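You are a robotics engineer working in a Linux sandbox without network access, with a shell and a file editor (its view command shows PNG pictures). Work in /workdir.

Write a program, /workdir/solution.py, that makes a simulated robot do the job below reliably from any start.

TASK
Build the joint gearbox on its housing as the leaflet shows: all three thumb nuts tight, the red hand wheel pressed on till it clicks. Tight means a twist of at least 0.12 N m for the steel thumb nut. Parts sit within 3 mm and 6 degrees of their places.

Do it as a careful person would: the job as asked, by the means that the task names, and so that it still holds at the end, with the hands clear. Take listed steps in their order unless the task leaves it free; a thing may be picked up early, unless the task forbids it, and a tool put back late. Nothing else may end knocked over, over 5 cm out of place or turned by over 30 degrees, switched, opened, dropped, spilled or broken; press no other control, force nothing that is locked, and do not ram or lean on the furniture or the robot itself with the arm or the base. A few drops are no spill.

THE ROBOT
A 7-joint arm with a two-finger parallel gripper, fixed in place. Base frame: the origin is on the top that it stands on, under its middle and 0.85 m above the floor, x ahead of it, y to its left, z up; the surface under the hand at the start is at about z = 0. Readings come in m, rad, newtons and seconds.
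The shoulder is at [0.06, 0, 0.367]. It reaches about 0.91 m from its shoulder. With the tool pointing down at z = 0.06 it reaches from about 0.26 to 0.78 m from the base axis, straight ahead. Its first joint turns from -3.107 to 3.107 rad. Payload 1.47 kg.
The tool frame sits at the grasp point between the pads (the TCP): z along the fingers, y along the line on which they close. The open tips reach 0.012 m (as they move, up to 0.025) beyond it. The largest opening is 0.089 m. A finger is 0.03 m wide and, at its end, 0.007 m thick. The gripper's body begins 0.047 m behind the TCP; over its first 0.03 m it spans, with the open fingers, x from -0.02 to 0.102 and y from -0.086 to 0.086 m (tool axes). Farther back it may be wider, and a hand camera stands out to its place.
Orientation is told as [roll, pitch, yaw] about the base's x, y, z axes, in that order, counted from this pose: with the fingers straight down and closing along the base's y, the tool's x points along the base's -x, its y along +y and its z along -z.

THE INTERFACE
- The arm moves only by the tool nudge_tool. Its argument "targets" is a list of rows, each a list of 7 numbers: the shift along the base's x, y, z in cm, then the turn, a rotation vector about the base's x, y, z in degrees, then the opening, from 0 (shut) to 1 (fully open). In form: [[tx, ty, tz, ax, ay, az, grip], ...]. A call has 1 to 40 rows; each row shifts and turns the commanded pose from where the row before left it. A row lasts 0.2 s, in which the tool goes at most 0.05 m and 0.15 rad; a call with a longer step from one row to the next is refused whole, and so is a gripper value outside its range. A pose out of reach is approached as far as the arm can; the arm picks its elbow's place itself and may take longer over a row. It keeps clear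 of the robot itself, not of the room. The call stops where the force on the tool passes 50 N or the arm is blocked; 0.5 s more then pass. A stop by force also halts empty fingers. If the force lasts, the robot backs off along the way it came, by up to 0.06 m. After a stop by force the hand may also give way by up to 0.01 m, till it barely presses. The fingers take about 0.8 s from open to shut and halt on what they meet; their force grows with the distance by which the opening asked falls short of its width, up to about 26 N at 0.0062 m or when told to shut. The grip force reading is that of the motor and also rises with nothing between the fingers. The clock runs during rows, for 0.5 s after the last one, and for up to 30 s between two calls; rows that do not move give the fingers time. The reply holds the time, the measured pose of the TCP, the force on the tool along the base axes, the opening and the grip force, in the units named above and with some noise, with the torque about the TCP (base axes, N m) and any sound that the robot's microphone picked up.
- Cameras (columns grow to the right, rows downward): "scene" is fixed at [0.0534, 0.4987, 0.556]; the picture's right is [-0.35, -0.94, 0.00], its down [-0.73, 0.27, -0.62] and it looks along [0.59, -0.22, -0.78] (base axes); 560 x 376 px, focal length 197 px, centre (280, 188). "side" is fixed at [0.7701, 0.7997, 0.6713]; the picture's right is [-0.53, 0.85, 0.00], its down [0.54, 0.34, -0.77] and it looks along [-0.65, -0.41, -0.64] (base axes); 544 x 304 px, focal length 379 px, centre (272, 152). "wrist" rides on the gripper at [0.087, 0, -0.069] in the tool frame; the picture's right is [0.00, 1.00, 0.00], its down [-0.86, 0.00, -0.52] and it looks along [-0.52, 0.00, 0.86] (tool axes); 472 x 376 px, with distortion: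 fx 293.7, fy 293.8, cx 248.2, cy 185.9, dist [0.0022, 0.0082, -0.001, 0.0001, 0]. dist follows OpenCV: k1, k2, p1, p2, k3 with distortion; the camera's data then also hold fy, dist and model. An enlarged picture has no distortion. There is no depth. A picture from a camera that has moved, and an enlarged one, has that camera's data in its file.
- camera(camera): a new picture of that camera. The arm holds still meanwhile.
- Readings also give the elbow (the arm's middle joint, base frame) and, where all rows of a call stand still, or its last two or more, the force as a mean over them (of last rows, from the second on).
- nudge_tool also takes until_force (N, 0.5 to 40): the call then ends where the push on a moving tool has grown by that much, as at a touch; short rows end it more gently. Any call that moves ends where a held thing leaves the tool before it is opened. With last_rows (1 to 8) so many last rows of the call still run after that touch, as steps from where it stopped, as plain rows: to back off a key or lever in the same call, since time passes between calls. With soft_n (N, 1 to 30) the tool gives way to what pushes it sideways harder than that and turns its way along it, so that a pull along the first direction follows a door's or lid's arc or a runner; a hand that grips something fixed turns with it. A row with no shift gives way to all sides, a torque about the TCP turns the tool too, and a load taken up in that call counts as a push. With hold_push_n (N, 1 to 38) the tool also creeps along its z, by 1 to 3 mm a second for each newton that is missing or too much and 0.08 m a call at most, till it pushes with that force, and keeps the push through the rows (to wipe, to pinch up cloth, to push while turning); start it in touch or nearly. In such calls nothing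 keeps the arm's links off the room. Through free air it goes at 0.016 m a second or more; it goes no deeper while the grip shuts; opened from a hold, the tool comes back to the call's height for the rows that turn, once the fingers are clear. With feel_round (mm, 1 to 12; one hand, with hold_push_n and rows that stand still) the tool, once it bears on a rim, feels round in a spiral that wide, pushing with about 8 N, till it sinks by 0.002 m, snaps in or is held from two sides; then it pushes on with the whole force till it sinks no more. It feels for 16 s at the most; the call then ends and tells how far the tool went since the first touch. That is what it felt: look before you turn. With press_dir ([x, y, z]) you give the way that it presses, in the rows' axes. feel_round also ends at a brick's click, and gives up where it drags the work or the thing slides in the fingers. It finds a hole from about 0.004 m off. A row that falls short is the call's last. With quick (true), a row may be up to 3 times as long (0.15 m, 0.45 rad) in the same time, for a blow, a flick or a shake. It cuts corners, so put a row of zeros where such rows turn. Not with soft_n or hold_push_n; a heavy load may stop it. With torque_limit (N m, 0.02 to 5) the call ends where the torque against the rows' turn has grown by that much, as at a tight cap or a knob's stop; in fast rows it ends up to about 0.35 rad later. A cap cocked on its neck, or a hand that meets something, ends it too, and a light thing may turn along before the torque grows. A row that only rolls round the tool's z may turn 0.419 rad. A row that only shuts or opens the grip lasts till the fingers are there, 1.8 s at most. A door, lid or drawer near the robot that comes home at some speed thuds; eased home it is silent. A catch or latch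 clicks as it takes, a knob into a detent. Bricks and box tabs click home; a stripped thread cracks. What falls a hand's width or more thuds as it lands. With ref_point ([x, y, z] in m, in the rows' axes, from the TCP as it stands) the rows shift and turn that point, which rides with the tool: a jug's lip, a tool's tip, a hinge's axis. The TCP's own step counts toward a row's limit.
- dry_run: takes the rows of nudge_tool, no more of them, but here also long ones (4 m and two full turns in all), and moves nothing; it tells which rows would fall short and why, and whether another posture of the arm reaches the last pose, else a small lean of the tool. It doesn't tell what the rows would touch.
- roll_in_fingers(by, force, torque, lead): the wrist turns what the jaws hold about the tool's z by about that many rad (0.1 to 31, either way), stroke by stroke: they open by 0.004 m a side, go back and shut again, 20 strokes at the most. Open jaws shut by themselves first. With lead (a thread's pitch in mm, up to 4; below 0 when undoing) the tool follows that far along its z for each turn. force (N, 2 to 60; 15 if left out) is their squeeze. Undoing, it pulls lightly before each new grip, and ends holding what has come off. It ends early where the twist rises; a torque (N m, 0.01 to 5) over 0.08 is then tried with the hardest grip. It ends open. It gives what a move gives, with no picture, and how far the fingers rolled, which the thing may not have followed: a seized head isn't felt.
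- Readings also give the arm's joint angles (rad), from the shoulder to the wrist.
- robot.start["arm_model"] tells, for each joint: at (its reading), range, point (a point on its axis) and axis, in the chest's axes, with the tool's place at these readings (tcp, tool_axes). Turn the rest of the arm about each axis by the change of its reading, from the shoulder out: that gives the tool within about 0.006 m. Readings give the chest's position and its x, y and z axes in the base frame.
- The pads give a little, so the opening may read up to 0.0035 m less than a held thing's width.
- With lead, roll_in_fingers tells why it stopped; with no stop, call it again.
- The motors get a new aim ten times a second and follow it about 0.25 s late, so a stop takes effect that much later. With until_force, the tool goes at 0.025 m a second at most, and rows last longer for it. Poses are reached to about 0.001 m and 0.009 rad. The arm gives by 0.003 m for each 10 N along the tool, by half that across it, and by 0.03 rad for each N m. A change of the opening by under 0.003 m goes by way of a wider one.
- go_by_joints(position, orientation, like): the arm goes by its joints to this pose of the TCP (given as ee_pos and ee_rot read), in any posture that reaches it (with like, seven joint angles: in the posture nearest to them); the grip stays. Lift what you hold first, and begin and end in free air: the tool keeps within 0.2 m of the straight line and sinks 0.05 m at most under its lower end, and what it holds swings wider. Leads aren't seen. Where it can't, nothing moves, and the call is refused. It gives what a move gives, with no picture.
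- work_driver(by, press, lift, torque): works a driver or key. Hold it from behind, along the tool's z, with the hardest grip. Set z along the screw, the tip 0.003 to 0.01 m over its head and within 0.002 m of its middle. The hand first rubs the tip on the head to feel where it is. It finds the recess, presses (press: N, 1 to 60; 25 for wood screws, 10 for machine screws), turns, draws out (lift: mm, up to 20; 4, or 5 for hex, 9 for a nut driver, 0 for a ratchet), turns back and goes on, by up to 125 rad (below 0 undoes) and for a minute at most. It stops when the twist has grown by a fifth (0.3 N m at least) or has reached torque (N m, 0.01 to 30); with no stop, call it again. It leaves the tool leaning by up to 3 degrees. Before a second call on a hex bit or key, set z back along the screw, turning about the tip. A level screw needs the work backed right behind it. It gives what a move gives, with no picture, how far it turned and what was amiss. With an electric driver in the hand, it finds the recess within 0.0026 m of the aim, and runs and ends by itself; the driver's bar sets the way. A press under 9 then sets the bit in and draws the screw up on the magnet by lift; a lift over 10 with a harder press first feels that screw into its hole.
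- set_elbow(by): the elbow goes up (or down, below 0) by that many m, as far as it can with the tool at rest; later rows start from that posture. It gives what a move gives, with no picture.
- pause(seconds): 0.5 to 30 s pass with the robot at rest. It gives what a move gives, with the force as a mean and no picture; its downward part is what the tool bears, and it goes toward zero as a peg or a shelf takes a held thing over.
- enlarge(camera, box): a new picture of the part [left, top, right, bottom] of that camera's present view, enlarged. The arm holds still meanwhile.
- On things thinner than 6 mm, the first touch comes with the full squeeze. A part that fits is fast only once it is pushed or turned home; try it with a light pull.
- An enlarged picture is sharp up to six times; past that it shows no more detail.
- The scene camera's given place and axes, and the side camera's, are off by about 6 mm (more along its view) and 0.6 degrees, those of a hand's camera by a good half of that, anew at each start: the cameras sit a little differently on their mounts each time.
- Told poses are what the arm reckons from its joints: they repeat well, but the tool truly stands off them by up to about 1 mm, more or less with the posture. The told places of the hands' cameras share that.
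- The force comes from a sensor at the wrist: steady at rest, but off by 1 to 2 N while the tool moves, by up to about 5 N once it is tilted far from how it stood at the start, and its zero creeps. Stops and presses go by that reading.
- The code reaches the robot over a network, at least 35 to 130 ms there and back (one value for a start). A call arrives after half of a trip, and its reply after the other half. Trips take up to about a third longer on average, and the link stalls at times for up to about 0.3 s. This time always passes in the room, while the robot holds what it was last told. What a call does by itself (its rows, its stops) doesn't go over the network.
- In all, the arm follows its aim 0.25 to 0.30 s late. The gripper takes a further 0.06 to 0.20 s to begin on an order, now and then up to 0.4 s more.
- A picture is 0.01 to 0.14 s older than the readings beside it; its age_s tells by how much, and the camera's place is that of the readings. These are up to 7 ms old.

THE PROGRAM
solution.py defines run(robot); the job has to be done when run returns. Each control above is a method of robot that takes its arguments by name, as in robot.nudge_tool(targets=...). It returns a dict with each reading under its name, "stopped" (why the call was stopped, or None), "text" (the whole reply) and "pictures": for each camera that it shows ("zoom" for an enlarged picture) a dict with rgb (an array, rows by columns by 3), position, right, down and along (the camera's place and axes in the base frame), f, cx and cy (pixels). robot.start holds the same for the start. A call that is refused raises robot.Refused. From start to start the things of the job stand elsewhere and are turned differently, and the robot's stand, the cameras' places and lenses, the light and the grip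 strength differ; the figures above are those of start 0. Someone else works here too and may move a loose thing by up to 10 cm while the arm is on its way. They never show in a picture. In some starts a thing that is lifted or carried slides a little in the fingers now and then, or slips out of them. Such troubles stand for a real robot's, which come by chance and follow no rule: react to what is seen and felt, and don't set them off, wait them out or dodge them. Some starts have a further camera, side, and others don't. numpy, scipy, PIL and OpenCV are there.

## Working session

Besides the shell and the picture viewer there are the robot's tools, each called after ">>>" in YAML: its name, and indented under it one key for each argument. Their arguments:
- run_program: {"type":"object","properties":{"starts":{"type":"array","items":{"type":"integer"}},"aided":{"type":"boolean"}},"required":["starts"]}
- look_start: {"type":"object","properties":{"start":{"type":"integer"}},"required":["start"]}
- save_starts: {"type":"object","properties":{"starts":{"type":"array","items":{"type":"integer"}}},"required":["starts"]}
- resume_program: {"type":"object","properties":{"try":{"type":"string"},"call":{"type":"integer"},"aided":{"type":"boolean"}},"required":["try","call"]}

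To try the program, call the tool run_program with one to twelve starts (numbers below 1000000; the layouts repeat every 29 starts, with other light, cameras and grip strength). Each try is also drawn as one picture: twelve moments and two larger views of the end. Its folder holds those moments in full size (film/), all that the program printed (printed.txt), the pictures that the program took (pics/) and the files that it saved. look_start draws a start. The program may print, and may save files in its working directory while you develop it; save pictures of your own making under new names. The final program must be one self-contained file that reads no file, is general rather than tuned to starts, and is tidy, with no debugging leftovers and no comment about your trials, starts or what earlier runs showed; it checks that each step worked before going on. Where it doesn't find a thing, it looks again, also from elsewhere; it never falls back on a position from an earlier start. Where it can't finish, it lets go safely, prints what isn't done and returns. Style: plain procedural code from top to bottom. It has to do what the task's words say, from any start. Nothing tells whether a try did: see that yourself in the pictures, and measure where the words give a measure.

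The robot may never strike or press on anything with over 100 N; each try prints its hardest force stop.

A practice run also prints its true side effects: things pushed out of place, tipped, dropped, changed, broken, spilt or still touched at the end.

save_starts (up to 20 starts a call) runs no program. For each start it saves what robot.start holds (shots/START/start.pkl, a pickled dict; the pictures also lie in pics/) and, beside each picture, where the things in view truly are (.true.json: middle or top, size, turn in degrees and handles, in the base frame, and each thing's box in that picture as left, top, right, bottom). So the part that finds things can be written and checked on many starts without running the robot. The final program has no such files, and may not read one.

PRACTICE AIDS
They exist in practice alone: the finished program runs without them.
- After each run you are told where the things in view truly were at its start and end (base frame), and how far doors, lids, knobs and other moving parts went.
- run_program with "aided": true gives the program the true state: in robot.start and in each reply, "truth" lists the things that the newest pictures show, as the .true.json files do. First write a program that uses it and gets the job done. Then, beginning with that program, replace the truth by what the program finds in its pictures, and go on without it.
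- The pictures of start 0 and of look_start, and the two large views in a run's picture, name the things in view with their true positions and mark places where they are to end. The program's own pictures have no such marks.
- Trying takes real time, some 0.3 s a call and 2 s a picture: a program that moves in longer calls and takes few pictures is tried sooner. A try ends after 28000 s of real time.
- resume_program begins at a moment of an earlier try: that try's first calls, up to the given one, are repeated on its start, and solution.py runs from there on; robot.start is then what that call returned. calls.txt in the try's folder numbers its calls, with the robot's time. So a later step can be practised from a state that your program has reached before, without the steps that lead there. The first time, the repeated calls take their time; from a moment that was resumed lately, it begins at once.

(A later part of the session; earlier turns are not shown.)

>>> run_program:
  starts: [122,89,100,109,84,91,87,72,83,78,99,132]

```text
start 122: the program ran to its end; ended at 852 s after 643 calls; force stops 0; side effects: none; picture: runs/015_start122/film.png
truly, at the start (base frame, m): red cam shaft middle [0.3, 0.549, 0.045], turned 20.0 degrees; ball bearing middle [0.142, 0.476, 0.024], turned 6.0 degrees; brass roller middle [0.125, 0.714, 0.01], turned -147.0 degrees; brass roller middle [0.404, 0.513, 0.01], turned 107.0 degrees; brass roller middle [0.129, 0.556, 0.01], turned -14.0 degrees; brass roller middle [0.205, 0.567, 0.028], turned -20.0 degrees; brass roller middle [0.085, 0.47, 0.01], turned 156.0 degrees; brass roller middle [0.126, 0.394, 0.01], turned 70.0 degrees; brass roller middle [0.148, 0.743, 0.01], turned -170.0 degrees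; brass roller middle [0.366, 0.522, 0.028], turned 156.0 degrees; brass roller middle [0.301, 0.743, 0.007], turned 179.0 degrees; blue lobed disc middle [0.197, 0.265, 0.028], turned -70.0 degrees; cover ring middle [0.32, 0.175, 0.03], turned -90.0 degrees; yellow output flange middle [0.195, 0.155, 0.037], turned -90.0 degrees; steel thumb nut middle [0.369, 0.406, 0.025], turned 57.0 degrees; steel thumb nut middle [0.38, 0.618, 0.025], turned -59.0 degrees
truly, at the end (base frame, m): red cam shaft middle [0.268, 0.41, 0.065], turned 3.0 degrees; ball bearing middle [0.268, 0.41, 0.044], turned -7.0 degrees; brass roller middle [0.317, 0.41, 0.048], turned -164.0 degrees; brass roller middle [0.305, 0.376, 0.048], turned 112.0 degrees; brass roller middle [0.239, 0.455, 0.048], turned -74.0 degrees; brass roller middle [0.216, 0.393, 0.048], turned -14.0 degrees; brass roller middle [0.216, 0.428, 0.048], turned 141.0 degrees; brass roller middle [0.239, 0.365, 0.048], turned 63.0 degrees; brass roller middle [0.305, 0.444, 0.048], turned -80.0 degrees; brass roller middle [0.274, 0.358, 0.048], turned 144.0 degrees; blue lobed disc middle [0.268, 0.41, 0.048], turned -91.0 degrees; cover ring middle [0.265, 0.41, 0.062], turned -50.0 degrees; yellow output flange middle [0.266, 0.41, 0.059], turned -91.0 degrees; steel thumb nut middle [0.239, 0.365, 0.073], turned 83.0 degrees; steel thumb nut middle [0.317, 0.41, 0.073], turned -61.0 degrees; steel thumb nut middle [0.239, 0.455, 0.073], turned -88.0 degrees
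The gearbox is built.

start 89: the program ran to its end; ended at 1399 s after 1043 calls; force stops 0; side effects: none; picture: runs/015_start89/film.png
truly, at the start (base frame, m): red cam shaft middle [0.231, 0.563, 0.045], turned -149.0 degrees; ball bearing middle [0.38, 0.517, 0.024], turned 153.0 degrees; brass roller middle [0.119, 0.674, 0.01], turned -153.0 degrees; brass roller middle [0.097, 0.59, 0.01], turned -172.0 degrees; brass roller middle [0.103, 0.38, 0.01], turned 99.0 degrees; brass roller middle [0.129, 0.597, 0.01], turned -25.0 degrees; brass roller middle [0.163, 0.769, 0.01], turned -18.0 degrees; brass roller middle [0.078, 0.56, 0.01], turned -128.0 degrees; brass roller middle [0.328, 0.731, 0.01], turned -69.0 degrees; brass roller middle [0.275, 0.522, 0.028], turned -103.0 degrees; blue lobed disc middle [0.197, 0.265, 0.028], turned -70.0 degrees; cover ring middle [0.32, 0.175, 0.03], turned -90.0 degrees; yellow output flange middle [0.195, 0.155, 0.037], turned -90.0 degrees; steel thumb nut middle [0.311, 0.673, 0.025], turned 158.0 degrees; steel thumb nut middle [0.363, 0.731, 0.007], turned 25.0 degrees; steel thumb nut middle [0.375, 0.622, 0.025], turned -161.0 degrees
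truly, at the end (base frame, m): red cam shaft middle [0.268, 0.41, 0.065], turned 2.0 degrees; ball bearing middle [0.268, 0.41, 0.044], turned 150.0 degrees; brass roller middle [0.239, 0.455, 0.048], turned -156.0 degrees; brass roller middle [0.317, 0.41, 0.048], turned 176.0 degrees; brass roller middle [0.274, 0.358, 0.048], turned 77.0 degrees; brass roller middle [0.216, 0.428, 0.048], turned -41.0 degrees; brass roller middle [0.274, 0.461, 0.048], turned -128.0 degrees; brass roller middle [0.305, 0.376, 0.048], turned -163.0 degrees; brass roller middle [0.305, 0.443, 0.048], turned 67.0 degrees; brass roller middle [0.239, 0.365, 0.048], turned -93.0 degrees; blue lobed disc middle [0.268, 0.41, 0.048], turned 0.0 degrees; cover ring middle [0.265, 0.409, 0.062], turned -10.0 degrees; yellow output flange middle [0.265, 0.41, 0.059], turned -90.0 degrees; steel thumb nut middle [0.317, 0.41, 0.073], turned 143.0 degrees; steel thumb nut middle [0.239, 0.455, 0.073], turned 35.0 degrees; steel thumb nut middle [0.239, 0.365, 0.073], turned -160.0 degrees
The gearbox is built.

start 100: the program ran to its end; ended at 949 s after 739 calls; force stops 0; side effects: none; picture: runs/015_start100/film.png
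truly, at the start (base frame, m): red cam shaft middle [0.371, 0.613, 0.045], turned -111.0 degrees; ball bearing middle [0.3, 0.293, 0.024], turned 169.0 degrees; brass roller middle [0.384, 0.53, 0.028], turned -48.0 degrees; brass roller middle [0.167, 0.739, 0.007], turned 175.0 degrees; brass roller middle [0.129, 0.531, 0.01], turned 20.0 degrees; brass roller middle [0.137, 0.753, 0.01], turned -71.0 degrees; brass roller middle [0.156, 0.566, 0.028], turned -115.0 degrees; brass roller middle [0.386, 0.343, 0.028], turned 48.0 degrees; brass roller middle [0.177, 0.787, 0.01], turned 61.0 degrees; brass roller middle [0.1, 0.525, 0.01], turned -3.0 degrees; brass roller middle [0.162, 0.363, 0.028], turned -7.0 degrees; blue lobed disc middle [0.197, 0.265, 0.028], turned -70.0 degrees; cover ring middle [0.32, 0.175, 0.03], turned -90.0 degrees; yellow output flange middle [0.086, 0.388, 0.019], turned -2.0 degrees; steel thumb nut middle [0.376, 0.449, 0.025], turned 99.0 degrees; steel thumb nut middle [0.275, 0.518, 0.025], turned 95.0 degrees
truly, at the end (base frame, m): red cam shaft middle [0.268, 0.411, 0.065], turned 0.0 degrees; ball bearing middle [0.268, 0.411, 0.044], turned -176.0 degrees; brass roller middle [0.217, 0.393, 0.048], turned -33.0 degrees; brass roller middle [0.305, 0.444, 0.048], turned 81.0 degrees; brass roller middle [0.304, 0.377, 0.048], turned -10.0 degrees; brass roller middle [0.239, 0.456, 0.048], turned -175.0 degrees; brass roller middle [0.216, 0.428, 0.048], turned -128.0 degrees; brass roller middle [0.274, 0.359, 0.048], turned 58.0 degrees; brass roller middle [0.274, 0.462, 0.048], turned -95.0 degrees; brass roller middle [0.317, 0.411, 0.048], turned -25.0 degrees; brass roller middle [0.239, 0.366, 0.048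], turned -4.0 degrees; blue lobed disc middle [0.268, 0.41, 0.048], turned 0.0 degrees; cover ring middle [0.265, 0.411, 0.062], turned -50.0 degrees; yellow output flange middle [0.265, 0.411, 0.059], turned -1.0 degrees; steel thumb nut middle [0.317, 0.41, 0.073], turned 81.0 degrees; steel thumb nut middle [0.239, 0.366, 0.073], turned 95.0 degrees
The gearbox is built.

start 109: the program ran to its end; ended at 245 s after 353 calls; force stops 0; side effects: none; picture: runs/015_start109/film.png
truly, at the start (base frame, m): red cam shaft middle [0.377, 0.351, 0.045], turned -140.0 degrees; ball bearing middle [0.131, 0.424, 0.016], turned -73.0 degrees; brass roller middle [0.125, 0.35, 0.01], turned 86.0 degrees; brass roller middle [0.247, 0.66, 0.028], turned -97.0 degrees; brass roller middle [0.169, 0.34, 0.028], turned 58.0 degrees; brass roller middle [0.412, 0.368, 0.01], turned -6.0 degrees; brass roller middle [0.175, 0.683, 0.01], turned -35.0 degrees; brass roller middle [0.179, 0.556, 0.028], turned -74.0 degrees; brass roller middle [0.124, 0.465, 0.01], turned 162.0 degrees; brass roller middle [0.123, 0.631, 0.01], turned 101.0 degrees; brass roller middle [0.363, 0.692, 0.007], turned 21.0 degrees; blue lobed disc middle [0.197, 0.215, 0.028], turned -70.0 degrees; cover ring middle [0.32, 0.125, 0.03], turned -90.0 degrees; yellow output flange middle [0.195, 0.105, 0.037], turned -90.0 degrees; steel thumb nut middle [0.261, 0.514, 0.025], turned 23.0 degrees; steel thumb nut middle [0.391, 0.694, 0.007], turned -170.0 degrees
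truly, at the end (base frame, m): red cam shaft middle [0.377, 0.351, 0.045], turned -140.0 degrees; ball bearing middle [0.131, 0.424, 0.016], turned -73.0 degrees; brass roller middle [0.125, 0.35, 0.01], turned 86.0 degrees; brass roller middle [0.247, 0.66, 0.028], turned -97.0 degrees; brass roller middle [0.169, 0.34, 0.028], turned 58.0 degrees; brass roller middle [0.412, 0.368, 0.01], turned -6.0 degrees; brass roller middle [0.175, 0.683, 0.01], turned -35.0 degrees; brass roller middle [0.179, 0.556, 0.028], turned -74.0 degrees; brass roller middle [0.124, 0.465, 0.01], turned 162.0 degrees; brass roller middle [0.123, 0.631, 0.01], turned 101.0 degrees; brass roller middle [0.363, 0.692, 0.007], turned 21.0 degrees; blue lobed disc middle [0.197, 0.215, 0.028], turned -70.0 degrees; cover ring middle [0.32, 0.125, 0.03], turned -90.0 degrees; yellow output flange middle [0.195, 0.105, 0.037], turned -90.0 degrees; steel thumb nut middle [0.261, 0.514, 0.025], turned 23.0 degrees; steel thumb nut middle [0.391, 0.694, 0.007], turned -170.0 degrees
Not done: shaft, bearing, disc, roller, roller, roller, roller, roller, roller, roller, roller, roller, ring, nut, nut, nut, flange, wheel

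start 84: the program ran to its end; ended at 811 s after 609 calls; force stops 0; side effects: none; picture: runs/015_start84/film.png
truly, at the start (base frame, m): red cam shaft middle [0.111, 0.468, 0.027], turned -9.0 degrees; ball bearing middle [0.29, 0.283, 0.024], turned -143.0 degrees; brass roller middle [0.239, 0.51, 0.028], turned -125.0 degrees; brass roller middle [0.207, 0.524, 0.028], turned 12.0 degrees; brass roller middle [0.291, 0.567, 0.028], turned -11.0 degrees; brass roller middle [0.157, 0.497, 0.028], turned 82.0 degrees; brass roller middle [0.218, 0.783, 0.01], turned -128.0 degrees; brass roller middle [0.114, 0.316, 0.01], turned 116.0 degrees; brass roller middle [0.203, 0.612, 0.028], turned -93.0 degrees; brass roller middle [0.379, 0.346, 0.028], turned -83.0 degrees; brass roller middle [0.112, 0.692, 0.01], turned 174.0 degrees; blue lobed disc middle [0.197, 0.265, 0.028], turned -70.0 degrees; cover ring middle [0.32, 0.175, 0.03], turned -90.0 degrees; yellow output flange middle [0.195, 0.155, 0.037], turned -90.0 degrees; steel thumb nut middle [0.326, 0.594, 0.025], turned -74.0 degrees; steel thumb nut middle [0.252, 0.702, 0.025], turned -31.0 degrees
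truly, at the end (base frame, m): red cam shaft middle [0.268, 0.41, 0.065], turned -2.0 degrees; ball bearing middle [0.268, 0.41, 0.044], turned -129.0 degrees; brass roller middle [0.216, 0.393, 0.048], turned -5.0 degrees; brass roller middle [0.239, 0.365, 0.048], turned 9.0 degrees; brass roller middle [0.217, 0.428, 0.048], turned -1.0 degrees; brass roller middle [0.305, 0.377, 0.048], turned 68.0 degrees; brass roller middle [0.275, 0.462, 0.048], turned 68.0 degrees; brass roller middle [0.317, 0.41, 0.048], turned 105.0 degrees; brass roller middle [0.239, 0.456, 0.048], turned -123.0 degrees; brass roller middle [0.274, 0.359, 0.048], turned -77.0 degrees; brass roller middle [0.305, 0.444, 0.048], turned 133.0 degrees; blue lobed disc middle [0.268, 0.41, 0.048], turned -90.0 degrees; cover ring middle [0.265, 0.411, 0.062], turned -50.0 degrees; yellow output flange middle [0.265, 0.411, 0.059], turned -90.0 degrees; steel thumb nut middle [0.239, 0.365, 0.073], turned -78.0 degrees; steel thumb nut middle [0.317, 0.41, 0.073], turned -46.0 degrees
The gearbox is built.

start 91: the program ran to its end; ended at 193 s after 310 calls; force stops 0; side effects: none; picture: runs/015_start91/film.png
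truly, at the start (base frame, m): red cam shaft middle [0.424, 0.453, 0.009], turned 87.0 degrees; ball bearing middle [0.357, 0.187, 0.024], turned -113.0 degrees; brass roller middle [0.107, 0.65, 0.01], turned 44.0 degrees; brass roller middle [0.126, 0.433, 0.007], turned 89.0 degrees; brass roller middle [0.152, 0.341, 0.028], turned 1.0 degrees; brass roller middle [0.148, 0.493, 0.028], turned -15.0 degrees; brass roller middle [0.182, 0.405, 0.028], turned -84.0 degrees; brass roller middle [0.252, 0.454, 0.028], turned 14.0 degrees; brass roller middle [0.178, 0.634, 0.007], turned -164.0 degrees; brass roller middle [0.328, 0.637, 0.01], turned 58.0 degrees; brass roller middle [0.281, 0.639, 0.01], turned -133.0 degrees; blue lobed disc middle [0.197, 0.165, 0.028], turned -70.0 degrees; cover ring middle [0.32, 0.075, 0.03], turned -90.0 degrees; yellow output flange middle [0.195, 0.055, 0.037], turned -90.0 degrees; steel thumb nut middle [0.428, 0.557, 0.007], turned -154.0 degrees; steel thumb nut middle [0.3, 0.575, 0.025], turned -172.0 degrees
truly, at the end (base frame, m): red cam shaft middle [0.424, 0.453, 0.009], turned 87.0 degrees; ball bearing middle [0.357, 0.187, 0.024], turned -113.0 degrees; brass roller middle [0.107, 0.65, 0.01], turned 44.0 degrees; brass roller middle [0.126, 0.433, 0.007], turned 89.0 degrees; brass roller middle [0.152, 0.341, 0.028], turned 1.0 degrees; brass roller middle [0.148, 0.493, 0.028], turned -15.0 degrees; brass roller middle [0.182, 0.405, 0.028], turned -84.0 degrees; brass roller middle [0.252, 0.454, 0.028], turned 14.0 degrees; brass roller middle [0.178, 0.634, 0.007], turned -164.0 degrees; brass roller middle [0.328, 0.637, 0.01], turned 58.0 degrees; brass roller middle [0.281, 0.639, 0.01],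 turned -133.0 degrees; blue lobed disc middle [0.197, 0.165, 0.028], turned -70.0 degrees; cover ring middle [0.32, 0.075, 0.03], turned -90.0 degrees; yellow output flange middle [0.195, 0.055, 0.037], turned -90.0 degrees; steel thumb nut middle [0.428, 0.557, 0.007], turned -154.0 degrees; steel thumb nut middle [0.3, 0.575, 0.025], turned -172.0 degrees
Not done: shaft, bearing, disc, roller, roller, roller, roller, roller, roller, roller, roller, roller, ring, nut, nut, nut, flange, wheel

start 87: the program ran to its end; ended at 935 s after 713 calls; force stops 0; side effects: none; picture: runs/015_start87/film.png
truly, at the start (base frame, m): red cam shaft middle [0.388, 0.296, 0.045], turned -44.0 degrees; ball bearing middle [0.283, 0.294, 0.024], turned 93.0 degrees; brass roller middle [0.121, 0.697, 0.01], turned -115.0 degrees; brass roller middle [0.345, 0.567, 0.028], turned -163.0 degrees; brass roller middle [0.087, 0.552, 0.01], turned -173.0 degrees; brass roller middle [0.237, 0.543, 0.028], turned 63.0 degrees; brass roller middle [0.115, 0.652, 0.01], turned 97.0 degrees; brass roller middle [0.169, 0.355, 0.028], turned -169.0 degrees; brass roller middle [0.16, 0.713, 0.028], turned 23.0 degrees; brass roller middle [0.132, 0.416, 0.01], turned 150.0 degrees; brass roller middle [0.378, 0.492, 0.028], turned -43.0 degrees; blue lobed disc middle [0.197, 0.265, 0.028], turned -70.0 degrees; cover ring middle [0.32, 0.175, 0.03], turned -90.0 degrees; yellow output flange middle [0.195, 0.155, 0.037], turned -90.0 degrees; steel thumb nut middle [0.318, 0.737, 0.01], turned 0.0 degrees; steel thumb nut middle [0.21, 0.656, 0.025], turned -165.0 degrees
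truly, at the end (base frame, m): red cam shaft middle [0.268, 0.41, 0.065], turned 6.0 degrees; ball bearing middle [0.268, 0.41, 0.044], turned 107.0 degrees; brass roller middle [0.274, 0.461, 0.048], turned -116.0 degrees; brass roller middle [0.305, 0.376, 0.048], turned -180.0 degrees; brass roller middle [0.317, 0.41, 0.048], turned 170.0 degrees; brass roller middle [0.239, 0.365, 0.048], turned 40.0 degrees; brass roller middle [0.239, 0.455, 0.048], turned 72.0 degrees; brass roller middle [0.216, 0.393, 0.048], turned -154.0 degrees; brass roller middle [0.305, 0.443, 0.048], turned 27.0 degrees; brass roller middle [0.274, 0.358, 0.048], turned -31.0 degrees; blue lobed disc middle [0.268, 0.409, 0.048], turned 0.0 degrees; cover ring middle [0.265, 0.409, 0.062], turned -50.0 degrees; yellow output flange middle [0.266, 0.41, 0.059], turned -90.0 degrees; steel thumb nut middle [0.239, 0.455, 0.073], turned 172.0 degrees; steel thumb nut middle [0.239, 0.365, 0.073], turned -180.0 degrees; steel thumb nut middle [0.317, 0.41, 0.073], turned -73.0 degrees
The gearbox is built.

start 72: the program ran to its end; ended at 1054 s after 794 calls; force stops 0; side effects: none; picture: runs/015_start72/film.png
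truly, at the start (base frame, m): red cam shaft middle [0.418, 0.494, 0.009], turned 85.0 degrees; ball bearing middle [0.385, 0.343, 0.024], turned 95.0 degrees; brass roller middle [0.339, 0.741, 0.01], turned -103.0 degrees; brass roller middle [0.408, 0.627, 0.01], turned 36.0 degrees; brass roller middle [0.254, 0.269, 0.028], turned 170.0 degrees; brass roller middle [0.155, 0.567, 0.028], turned -21.0 degrees; brass roller middle [0.099, 0.506, 0.01], turned 55.0 degrees; brass roller middle [0.288, 0.302, 0.028], turned 121.0 degrees; brass roller middle [0.157, 0.45, 0.028], turned -87.0 degrees; brass roller middle [0.088, 0.446, 0.01], turned -150.0 degrees; brass roller middle [0.112, 0.654, 0.01], turned -54.0 degrees; blue lobed disc middle [0.108, 0.36, 0.021], turned -172.0 degrees; cover ring middle [0.32, 0.175, 0.03], turned -90.0 degrees; yellow output flange middle [0.195, 0.155, 0.037], turned -90.0 degrees; steel thumb nut middle [0.117, 0.741, 0.007], turned 9.0 degrees; steel thumb nut middle [0.215, 0.736, 0.007], turned -30.0 degrees
truly, at the end (base frame, m): red cam shaft middle [0.268, 0.41, 0.065], turned 2.0 degrees; ball bearing middle [0.268, 0.409, 0.044], turned 109.0 degrees; brass roller middle [0.274, 0.46, 0.048], turned 61.0 degrees; brass roller middle [0.24, 0.454, 0.048], turned -9.0 degrees; brass roller middle [0.216, 0.392, 0.048], turned -172.0 degrees; brass roller middle [0.217, 0.427, 0.048], turned -37.0 degrees; brass roller middle [0.318, 0.409, 0.048], turned 25.0 degrees; brass roller middle [0.239, 0.364, 0.048], turned 133.0 degrees; brass roller middle [0.274, 0.359, 0.048], turned -99.0 degrees; brass roller middle [0.305, 0.376, 0.048], turned -166.0 degrees; brass roller middle [0.305, 0.443, 0.048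], turned -74.0 degrees; blue lobed disc middle [0.269, 0.409, 0.048], turned 179.0 degrees; cover ring middle [0.266, 0.409, 0.062], turned -50.0 degrees; yellow output flange middle [0.266, 0.409, 0.059], turned -91.0 degrees; steel thumb nut middle [0.239, 0.455, 0.073], turned -80.0 degrees; steel thumb nut middle [0.239, 0.364, 0.073], turned 46.0 degrees
The gearbox is built.

start 83: the program ran to its end; ended at 910 s after 699 calls; force stops 0; side effects: none; picture: runs/015_start83/film.png
truly, at the start (base frame, m): red cam shaft middle [0.438, 0.49, 0.009], turned 76.0 degrees; ball bearing middle [0.287, 0.175, 0.024], turned -176.0 degrees; brass roller middle [0.272, 0.488, 0.028], turned 172.0 degrees; brass roller middle [0.16, 0.245, 0.028], turned -162.0 degrees; brass roller middle [0.143, 0.504, 0.028], turned 86.0 degrees; brass roller middle [0.414, 0.594, 0.01], turned -3.0 degrees; brass roller middle [0.154, 0.302, 0.028], turned -76.0 degrees; brass roller middle [0.132, 0.67, 0.01], turned 23.0 degrees; brass roller middle [0.411, 0.525, 0.01], turned 8.0 degrees; brass roller middle [0.078, 0.518, 0.01], turned -58.0 degrees; brass roller middle [0.366, 0.407, 0.028], turned 12.0 degrees; blue lobed disc middle [0.197, 0.165, 0.028], turned -70.0 degrees; cover ring middle [0.32, 0.075, 0.03], turned -90.0 degrees; yellow output flange middle [0.195, 0.055, 0.037], turned -90.0 degrees; steel thumb nut middle [0.085, 0.478, 0.007], turned 21.0 degrees; steel thumb nut middle [0.377, 0.499, 0.025], turned 103.0 degrees
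truly, at the end (base frame, m): red cam shaft middle [0.269, 0.31, 0.065], turned 5.0 degrees; ball bearing middle [0.269, 0.31, 0.044], turned -161.0 degrees; brass roller middle [0.217, 0.327, 0.048], turned 169.0 degrees; brass roller middle [0.216, 0.292, 0.048], turned -54.0 degrees; brass roller middle [0.306, 0.276, 0.048], turned 42.0 degrees; brass roller middle [0.274, 0.36, 0.048], turned -9.0 degrees; brass roller middle [0.239, 0.264, 0.048], turned -77.0 degrees; brass roller middle [0.305, 0.343, 0.048], turned -37.0 degrees; brass roller middle [0.24, 0.355, 0.048], turned -6.0 degrees; brass roller middle [0.317, 0.309, 0.048], turned -99.0 degrees; brass roller middle [0.275, 0.258, 0.048], turned 8.0 degrees; blue lobed disc middle [0.268, 0.309, 0.048], turned -90.0 degrees; cover ring middle [0.266, 0.309, 0.062], turned -50.0 degrees; yellow output flange middle [0.266, 0.31, 0.059], turned -90.0 degrees; steel thumb nut middle [0.318, 0.31, 0.073], turned -25.0 degrees; steel thumb nut middle [0.24, 0.265, 0.073], turned 111.0 degrees
The gearbox is built.

start 78: the program ran to its end; ended at 1023 s after 735 calls; force stops 0; side effects: none; picture: runs/015_start78/film.png
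truly, at the start (base frame, m): red cam shaft middle [0.186, 0.759, 0.009], turned 4.0 degrees; ball bearing middle [0.378, 0.307, 0.024], turned 170.0 degrees; brass roller middle [0.077, 0.678, 0.01], turned 160.0 degrees; brass roller middle [0.402, 0.732, 0.01], turned 152.0 degrees; brass roller middle [0.288, 0.279, 0.028], turned 140.0 degrees; brass roller middle [0.12, 0.406, 0.007], turned 91.0 degrees; brass roller middle [0.127, 0.696, 0.007], turned 89.0 degrees; brass roller middle [0.106, 0.755, 0.01], turned -106.0 degrees; brass roller middle [0.195, 0.677, 0.028], turned 79.0 degrees; brass roller middle [0.363, 0.644, 0.028], turned 103.0 degrees; brass roller middle [0.257, 0.633, 0.028], turned -54.0 degrees; blue lobed disc middle [0.197, 0.265, 0.028], turned -70.0 degrees; cover ring middle [0.32, 0.175, 0.03], turned -90.0 degrees; yellow output flange middle [0.195, 0.155, 0.037], turned -90.0 degrees; steel thumb nut middle [0.31, 0.664, 0.025], turned 8.0 degrees; steel thumb nut middle [0.209, 0.525, 0.025], turned -153.0 degrees
truly, at the end (base frame, m): red cam shaft middle [0.268, 0.41, 0.065], turned 7.0 degrees; ball bearing middle [0.268, 0.41, 0.044], turned -176.0 degrees; brass roller middle [0.316, 0.409, 0.048], turned 143.0 degrees; brass roller middle [0.239, 0.455, 0.048], turned 47.0 degrees; brass roller middle [0.239, 0.364, 0.048], turned 157.0 degrees; brass roller middle [0.216, 0.392, 0.048], turned -163.0 degrees; brass roller middle [0.274, 0.461, 0.048], turned 22.0 degrees; brass roller middle [0.305, 0.442, 0.048], turned 78.0 degrees; brass roller middle [0.216, 0.427, 0.048], turned 70.0 degrees; brass roller middle [0.305, 0.376, 0.048], turned 103.0 degrees; brass roller middle [0.274, 0.358, 0.048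], turned -78.0 degrees; blue lobed disc middle [0.267, 0.409, 0.048], turned -90.0 degrees; cover ring middle [0.265, 0.41, 0.062], turned -50.0 degrees; yellow output flange middle [0.265, 0.41, 0.059], turned -91.0 degrees; steel thumb nut middle [0.239, 0.454, 0.073], turned 8.0 degrees; steel thumb nut middle [0.239, 0.364, 0.073], turned -168.0 degrees
The gearbox is built.

start 99: the program ran to its end; ended at 917 s after 697 calls; force stops 0; side effects: none; picture: runs/015_start99/film.png
truly, at the start (base frame, m): red cam shaft middle [0.316, 0.503, 0.045], turned -172.0 degrees; ball bearing middle [0.357, 0.401, 0.006], turned -11.0 degrees; brass roller middle [0.219, 0.542, 0.028], turned -176.0 degrees; brass roller middle [0.073, 0.547, 0.01], turned -167.0 degrees; brass roller middle [0.051, 0.349, 0.01], turned 147.0 degrees; brass roller middle [0.194, 0.73, 0.007], turned 0.0 degrees; brass roller middle [0.184, 0.595, 0.028], turned 83.0 degrees; brass roller middle [0.139, 0.776, 0.01], turned 34.0 degrees; brass roller middle [0.061, 0.397, 0.01], turned -84.0 degrees; brass roller middle [0.049, 0.702, 0.01], turned 4.0 degrees; brass roller middle [0.313, 0.456, 0.028], turned -59.0 degrees; blue lobed disc middle [0.147, 0.265, 0.028], turned -70.0 degrees; cover ring middle [0.27, 0.175, 0.03], turned -90.0 degrees; yellow output flange middle [0.078, 0.458, 0.027], turned 169.0 degrees; steel thumb nut middle [0.354, 0.554, 0.007], turned -177.0 degrees; steel thumb nut middle [0.319, 0.699, 0.025], turned 38.0 degrees
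truly, at the end (base frame, m): red cam shaft middle [0.218, 0.41, 0.065], turned 4.0 degrees; ball bearing middle [0.218, 0.41, 0.044], turned 5.0 degrees; brass roller middle [0.224, 0.359, 0.048], turned 177.0 degrees; brass roller middle [0.267, 0.41, 0.048], turned 155.0 degrees; brass roller middle [0.255, 0.377, 0.048], turned 120.0 degrees; brass roller middle [0.225, 0.461, 0.048], turned 23.0 degrees; brass roller middle [0.166, 0.427, 0.048], turned 96.0 degrees; brass roller middle [0.255, 0.444, 0.048], turned 154.0 degrees; brass roller middle [0.166, 0.393, 0.048], turned -113.0 degrees; brass roller middle [0.189, 0.455, 0.048], turned -23.0 degrees; brass roller middle [0.189, 0.365, 0.048], turned -49.0 degrees; blue lobed disc middle [0.218, 0.41, 0.048], turned -90.0 degrees; cover ring middle [0.215, 0.41, 0.062], turned -49.0 degrees; yellow output flange middle [0.216, 0.41, 0.059], turned 90.0 degrees; steel thumb nut middle [0.189, 0.365, 0.073], turned -162.0 degrees; steel thumb nut middle [0.189, 0.455, 0.073], turned 53.0 degrees
The gearbox is built.

start 132: the program ran to its end; ended at 1219 s after 923 calls; force stops 0; side effects: none; picture: runs/015_start132/film.png
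truly, at the start (base frame, m): red cam shaft middle [0.33, 0.104, 0.045], turned 15.0 degrees; ball bearing middle [0.184, 0.066, 0.006], turned -7.0 degrees; brass roller middle [0.583, 0.359, 0.01], turned -1.0 degrees; brass roller middle [0.614, 0.195, 0.028], turned -169.0 degrees; brass roller middle [0.588, 0.163, 0.028], turned 70.0 degrees; brass roller middle [0.558, 0.138, 0.028], turned -166.0 degrees; brass roller middle [0.266, 0.14, 0.01], turned -15.0 degrees; brass roller middle [0.432, 0.255, 0.007], turned -135.0 degrees; brass roller middle [0.646, 0.221, 0.028], turned -172.0 degrees; brass roller middle [0.508, 0.067, 0.028], turned 94.0 degrees; brass roller middle [0.343, -0.097, 0.028], turned 56.0 degrees; blue lobed disc middle [0.256, -0.023, 0.028], turned -115.0 degrees; cover ring middle [0.279, -0.173, 0.03], turned -135.0 degrees; yellow output flange middle [0.177, -0.099, 0.037], turned -135.0 degrees; steel thumb nut middle [0.635, 0.339, 0.007], turned -158.0 degrees; steel thumb nut middle [0.592, 0.115, 0.025], turned -138.0 degrees
truly, at the end (base frame, m): red cam shaft middle [0.409, 0.029, 0.065], turned -48.0 degrees; ball bearing middle [0.409, 0.03, 0.044], turned 53.0 degrees; brass roller middle [0.459, 0.027, 0.048], turned -4.0 degrees; brass roller middle [0.42, 0.082, 0.048], turned -152.0 degrees; brass roller middle [0.412, -0.02, 0.048], turned 75.0 degrees; brass roller middle [0.385, 0.079, 0.048], turned -165.0 degrees; brass roller middle [0.378, -0.011, 0.048], turned -36.0 degrees; brass roller middle [0.449, 0.062, 0.048], turned -51.0 degrees; brass roller middle [0.444, -0.005, 0.048], turned 176.0 degrees; brass roller middle [0.357, 0.019, 0.048], turned 73.0 degrees; brass roller middle [0.36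, 0.054, 0.048], turned 72.0 degrees; blue lobed disc middle [0.41, 0.03, 0.048], turned -135.0 degrees; cover ring middle [0.407, 0.032, 0.062], turned -55.0 degrees; yellow output flange middle [0.408, 0.032, 0.059], turned -44.0 degrees; steel thumb nut middle [0.421, 0.082, 0.073], turned 111.0 degrees; steel thumb nut middle [0.444, -0.005, 0.073], turned 18.0 degrees
The gearbox is built.
```

```bash
cd /workdir && cat runs/015_start109/log.txt | head -60; echo ------; cat runs/015_start91/log.txt | head -60; ls runs/015_start109 runs/015_start91; wc -l dev/*.py solution.py
```

```text
14|36 calib 0.34 [ 3.35 -2.82  1.14] [-0.14 -0.05  0.09]
25|54 calib 0.36 [ 3.04 -1.7   2.62] [ 0.26  0.32 -0.3 ]
36|81 calib 0.39 [ 3.42 -0.55  1.76] [-0.07 -0.17 -0.19]
39|87 true up 0.48 [268.44 362.95  38.  ]
42|94 true up 0.47 [261.36 361.94  38.  ]
46|102 true up 0.46 [261.75 356.51  38.  ]
190|337 calib 0.33 [ 3.37 -1.81  2.41] [ 0.22  0.17 -0.33]
201|355 calib 0.38 [ 3.43 -2.14  2.92] [ 0.05  0.23 -0.11]
212|375 calib 0.39 [ 2.58 -0.33  2.18] [0.04 0.29 0.05]
215|382 true up 0.48 [267.2  360.83  38.  ]
218|390 true up 0.48 [263.44 361.09  38.  ]
222|397 true up 0.48 [263.1  358.52  38.  ]
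------
14|37 calib 0.99 [-2.36 -3.07  1.02] [-0.17 -0.03  0.2 ]
17|41 true up 0.24 [270.   328.16  38.  ]
20|49 true up 0.24 [267.83 326.96  38.  ]
24|58 true up 0.24 [268.42 326.7   38.  ]
169|319 calib 0.98 [-1.93 -3.08  0.89] [-0.17 -0.22  0.22]
172|325 true up 0.25 [270.6  328.66  38.  ]
175|331 true up 0.24 [268.95 327.34  38.  ]
179|340 true up 0.26 [267.77 326.12  38.  ]
runs/015_start109:
calls.txt
film
film.png
log.txt
pics
printed.txt
solution.py
states.pkl
survey.pkl

runs/015_start91:
calls.txt
film
film.png
log.txt
pics
printed.txt
solution.py
states.pkl
survey.pkl
   138 dev/a_core.py
    19 dev/a_head.py
    77 dev/a_sizes.py
   140 dev/b_core.py
    37 dev/base0.py
    79 dev/c_pics.py
   120 dev/d_fit.py
   129 dev/e_room.py
     4 dev/ed.py
    55 dev/env.py
     1 dev/env0.py
   155 dev/f_move.py
    34 dev/fake.py
   102 dev/g_look.py
   115 dev/h_map.py
   282 dev/i_find.py
   341 dev/j_plan.py
   111 dev/k_survey.py
   521 dev/l_hand.py
    52 dev/t_calib.py
    16 dev/t_contacts.py
    28 dev/t_fake.py
    18 dev/t_find.py
    22 dev/t_gap.py
    16 dev/t_look.py
    36 dev/t_odd.py
    14 dev/t_plan.py
     7 dev/t_plot.py
     9 dev/t_state.py
    47 dev/x_collect.py
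    33 dev/x_nut.py
    33 dev/x_survey.py
    37 dev/z_dev.py
  2228 solution.py
  5056 total
```

```bash
cd /workdir && cat dev/k_survey.py dev/c_pics.py
```

```text
# ---------------------------------------------------------------- looking round

def true_up_camera():
    """Trims the camera's tilt till the housing shows in the same place however the wrist is rolled."""
    middle, rates, places = apply(world["board"], Z * FLOOR_TOP), [], []
    housing, tips = shifted(world["board"], Z * FLOOR_TOP), pose(Z * 0.01)
    for wrist in (2.2, 0.2, -1.8):
        for _ in viewpoints([middle * [1, 1, 0] + Z * EYE_HEIGHT], -Z, wrist):
            view = close_up(middle, 0.19)
            housing, score = max((fit(edges_for("housing"), housing @ spun(quarter), [view],
                                      np.array([14, 10, 6, 3, 2, 1, 0.7]) * MM, [0.02, 0.02, 1e-6, 1e-6, 1e-6, 0.1])
                                  for quarter in around(4)), key=lambda entry: entry[1])
            log("true up %.2f" % score, housing[:3, 3] * 1e3)  # DEV
            if score > 0.5:
                ray = housing[:3, 3] - apply(arm["tool"], tips[:3, 3])
                moves = np.cross(view["camera"][:3, :2].T, ray)
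                rates.append(np.hstack([np.eye(2), -(moves - ray * moves[:, 2:] / ray[2])[:, :2].T]))
                places.append(housing[:2, 3])
    if len(rates) == 3:
        tilt = np.linalg.lstsq(np.vstack(rates), np.concatenate(places), rcond=None)[0][2:]
        log("tilt", tilt / DEG, "left", (np.vstack(rates) @ np.linalg.lstsq(np.vstack(rates), np.concatenate(places), rcond=None)[0] - np.concatenate(places)) * 1e3)  # DEV
        trim = tips @ pose(axes=turn(arm["mount"][:3, :2] @ tilt)) @ inverse(tips)
        arm["correction"] = inverse(arm["mount"]) @ trim @ arm["mount"] @ arm["correction"]


def survey():
    """Finds the board, the housing, the parts and the things round them. Tells whether the board was found."""
    robot = arm["robot"]
    board = max((spot_board(as_view(robot.camera(camera=name)["pictures"][name]))
                 for name in robot.start["pictures"] if name != "wrist"), key=lambda entry: entry[0])[1]
    if board[:3, 0] @ board[:3, 3] < 0:
        board = board @ spun(np.pi)
    world.update(board=board, map=board, fixed=[], parts=[],
                 free=np.broadcast_to(np.arange(MAP_CELLS[2]) * MAP_CELL - UNSEEN_HEIGHT, (1, 1, MAP_CELLS[2])))
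    glide(shifted(arm["tool"], Z * max(0, UNSEEN_HEIGHT + 0.08 - arm["tool"][2, 3])))
    if abs(arm["joints"][2]) > 0.5:
        raise_elbow()
    for _ in viewpoints(apply(board, [(0, y, EYE_HEIGHT) for y in (0.2, 0.1, -0.1)]), -Z, 1.8):
        score = calibrate_camera()
        log("calib %.2f" % score, arm["correction"][:3, 3] * 1e3, rotvec_of(arm["correction"][:3, :3]) / DEG)  # DEV
        if score > 0.85:
            break
    true_up_camera()
    places = apply(board, grid(np.arange(-0.22, 0.22, 3 * MM), np.arange(-0.4, 0.4, 3 * MM), np.arange(5, 51, 5) * MM))
    eyes = [(0.07 * (-1) ** k, y, EYE_HEIGHT) for k, y in enumerate([-0.26, -0.26, -0.14, -0.05, 0.05, 0.14, 0.28, 0.28])]
    views = [sharp_view(places[::6, ::6, 3].reshape(-1, 3)) for _ in viewpoints(apply(board, eyes), -Z)]
    triples = [[view["plain"] for view in views[first:first + 3]] for first in (1, 3, 5)]
    for target in np.array([(-0.25, 0.25, 0.08), (0.05, 0.45, 0.08), (0.3, 0.15, 0.08), (0.3, -0.15, 0.08), (0.05, -0.45, 0.08)]):
        eye = target * [0.1, 0.45, 0] + [0.1 * (target[1] < 0), 0, EYE_HEIGHT + 0.02]
        eyes = eye + 0.06 * radial(around(3)) @ turn_onto(-Z, target - eye).T
        triples.append([hand_view(arm["robot"].camera(camera="wrist")["pictures"]["wrist"])
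                        for _ in viewpoints(apply(board, eyes), board[:3, :3] @ unit(target - eye))])
    pickle.dump(dict(board=board, mount=arm["mount"], corr=arm["correction"], sharp=[pack(v) for v in views], out=[[pack(v) for v in t] for t in triples[3:]]), open("survey.pkl", "wb"))  # DEV
    if len(views) < 4 or fit_board(views) < 0.45:
        return False
    world.update(rough=rough_cloud(triples), felt=np.zeros((0, 3)))
    spot_parts(views, places, COUNTS)
    world["fine"] = fine_cloud(views, loose())
    build_map()
    np.savez("cloud.npz", rough=world["rough"], fine=world["fine"])  # DEV
    log("found", [(p["kind"], round(float(p["score"]), 2), (middle_of(p) * 1e3).round().astype(int).tolist(), int(angle_between(p["pose"][:3, 2], Z) / DEG)) for p in world["parts"]])  # DEV
    for part in world["parts"]:
        part["pose"] = grounded(part["kind"], part["pose"])
    return True


def grounded(kind, frame):
    """A part's pose, set onto the table or the board if it is all but there."""
    lowest = apply(frame, rim_points(kind))[:, 2].min()
    drop = min(np.array([0, *BOARD_BOXES[:, 1, 2]]) - lowest, key=abs)
    return shifted(frame, Z * drop) if abs(drop) < 4 * MM else frame


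def look_for(kind, place, radius):
    """Looks from several sides for the parts that are missing or have moved round a place. Tells if one is of a kind."""
    place = place * [1, 1, 0]
    steps = np.arange(-radius, radius, 3 * MM)
    places = grid(steps, steps, np.arange(5, 86, 5) * MM) + place
    above = np.clip(apply(inverse(world["board"]), place), [-0.2, -0.3, 0], [0.08, 0.3, 0]) + Z * (0.27 + radius)
    eyes = apply(world["board"], above + 0.085 * radial(around(4) + np.pi / 4))
    views = [sharp_view(places[::4, ::4, 3].reshape(-1, 3))
             for _ in viewpoints(eyes, unit(place - apply(world["board"], above)))]
    if len(views) < 2:
        return False
    gone = [part for part in loose() if np.abs(middle_of(part) - place)[:2].max() < radius and is_gone(part, views)]
    world["parts"] = [part for part in world["parts"] if not any(part is other for other in gone)]
    log("  GONE" if gone else "  still", [p["kind"] for p in gone], world.pop("ratings", 0))  # DEV
    known = len(world["parts"])
    spot_parts(views, places, {other: COUNTS[other] - len(built(other) + loose(other)) for other in (kind, *COUNTS)})
    world["fine"] = np.vstack([world["fine"], fine_cloud(views, world["parts"][known:])])
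    build_map()
    for part in world["parts"][known:]:
        part["pose"] = grounded(part["kind"], part["pose"])
    log("LOOKED for", kind, place, radius, len(views), [(p["kind"][0], round(float(p["score"]), 2), (middle_of(p) * 1e3).round(), int(angle_between(p["pose"][:3, 2], Z) / DEG)) for p in world["parts"][known:]])  # DEV
    pickle.dump((kind, place, radius, [pack(v) for v in views]), open("look%04d.pkl" % arm["robot"].n, "wb"))  # DEV
    return any(part["kind"] == kind for part in world["parts"][known:])


def search(kind):
    """Looks over the whole board and round it for missing parts of a kind. Tells whether any was found."""
    places = [(0, 0.25), (0, 0), (0, -0.25), (-0.25, 0.2), (0.25, 0.15), (0.25, -0.2), (0.05, -0.5), (-0.3, -0.1)]
    return any(look_for(kind, apply(world["board"], [x, y, 0]), 0.17) for x, y in places)


def find_again(part, radius=0.13):
    """Replaces a part that is not as it was thought to be by what can be found of it."""
    world["parts"] = [other for other in world["parts"] if other is not part]
    if look_for(part["kind"], middle_of(part), radius):
        loose(part["kind"])[-1].update(detours=part["detours"], missed=part["missed"])
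# ---------------------------------------------------------------- pictures

def as_view(picture, correction=np.eye(4)):
    """A picture as a pinhole view: its pixels, the camera's pose and its lens."""
    rgb = picture["rgb"]
    centre = np.array([picture["cx"], picture["cy"]]) - 0.5
    if picture.get("dist") is not None:
        lens = np.array([[picture["f"], 0, centre[0]], [0, picture["fy"], centre[1]], [0, 0, 1]])
        pinhole = np.array([[picture["f"], 0, centre[0]], [0, picture["f"], centre[1]], [0, 0, 1]])
        maps = cv2.initUndistortRectifyMap(lens, np.array(picture["dist"], float), None, pinhole,
                                           rgb.shape[1::-1], cv2.CV_32FC1)
        rgb = cv2.remap(rgb, *maps, cv2.INTER_CUBIC, borderMode=cv2.BORDER_REPLICATE)
    axes = turn(rotvec_of(np.column_stack([picture["right"], picture["down"], picture["along"]])))
    return {"rgb": rgb, "camera": pose(picture["position"], axes) @ correction, "f": picture["f"], "centre": centre}


def project(view, points):
    """Pixel places (column, row) and depths of points."""
    local = (np.asarray(points) - view["camera"][:3, 3]) @ view["camera"][:3, :3]
    depth = np.maximum(local[..., 2], 1e-4)
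    return view["centre"] + view["f"] * local[..., :2] / depth[..., None], depth


def rays(view, pixels):
    """Directions through pixels, scaled to a depth of one."""
    flat = (np.asarray(pixels) - view["centre"]) / view["f"]
    return np.concatenate([flat, np.ones_like(flat[..., :1])], -1) @ view["camera"][:3, :3].T


def on_level(view, pixels, height):
    eye, ray = view["camera"][:3, 3], rays(view, pixels)
    return eye + ray * ((height - eye[2]) / np.minimum(ray[..., 2:], -1e-6))


def in_picture(view, pixels, border=0):
    return ((pixels >= border) & (pixels <= np.array(view["rgb"].shape[1::-1]) - 1 - border)).all(-1)


def sample(image, pixels):
    """The image's values at a two-dimensional array of pixel places."""
    pixels = np.clip(pixels, -1e4, 1e4).astype(np.float32)
    return cv2.remap(image, pixels[..., 0], pixels[..., 1], cv2.INTER_LINEAR, borderMode=cv2.BORDER_REPLICATE)


def log_colours(rgb):
    return np.log(rgb.astype(np.float32) + 8)


def spot_board(view):
    """The rough pose of the board, by its wood and the housing in its middle, and how well that matches."""
    step = 5 * MM
    places = grid(np.arange(-0.9, 1.3, step), np.arange(-1.2, 1.2, step), [0.025])[:, :, 0]
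    pixels = project(view, places)[0]
    seen = in_picture(view, pixels)
    colours = sample(log_colours(view["rgb"]), pixels)
    warmth = colours[..., 0] - colours[..., 2]
    warmth = np.clip(warmth - np.median(warmth[seen]), -0.3, 0.35) * seen
    light = (colours[..., 0] - np.median(colours[seen][:, 0])) * seen

    def likeness(image, template, floor):
        template = (template - template.mean()) / template.std() / template.size
        spread = cv2.blur(image * image, template.shape) - cv2.blur(image, template.shape) ** 2
        return cv2.filter2D(image, -1, template.astype(np.float32)) / np.sqrt(np.abs(spread) + floor ** 2)

    best = (-1, None)
    offsets = np.arange(-72, 73) * step
    for angle in np.arange(0, 180, 3) * DEG:
        local = np.abs(grid(offsets, offsets, [0])[:, :, 0] @ turn(Z * angle))
        board = (local[..., :2] < BOARD_HALF).all(-1) * 1.0
        plate = (local[..., :2] < PLATE_HALF).all(-1) * 1.0
        floor = (np.linalg.norm(local, axis=-1) < FLOOR_RADIUS) * 1.0
        score = (likeness(warmth, board - 2 * plate + floor, 0.03)
                 + likeness(light, (floor - plate)[53:-53, 53:-53], 0.1)) / 2
        spot = np.unravel_index(score.argmax(), score.shape)
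        if score[spot] > best[0]:
            best = (score[spot], pose(places[spot] * [1, 1, 0], turn(Z * angle)))
    return best
```

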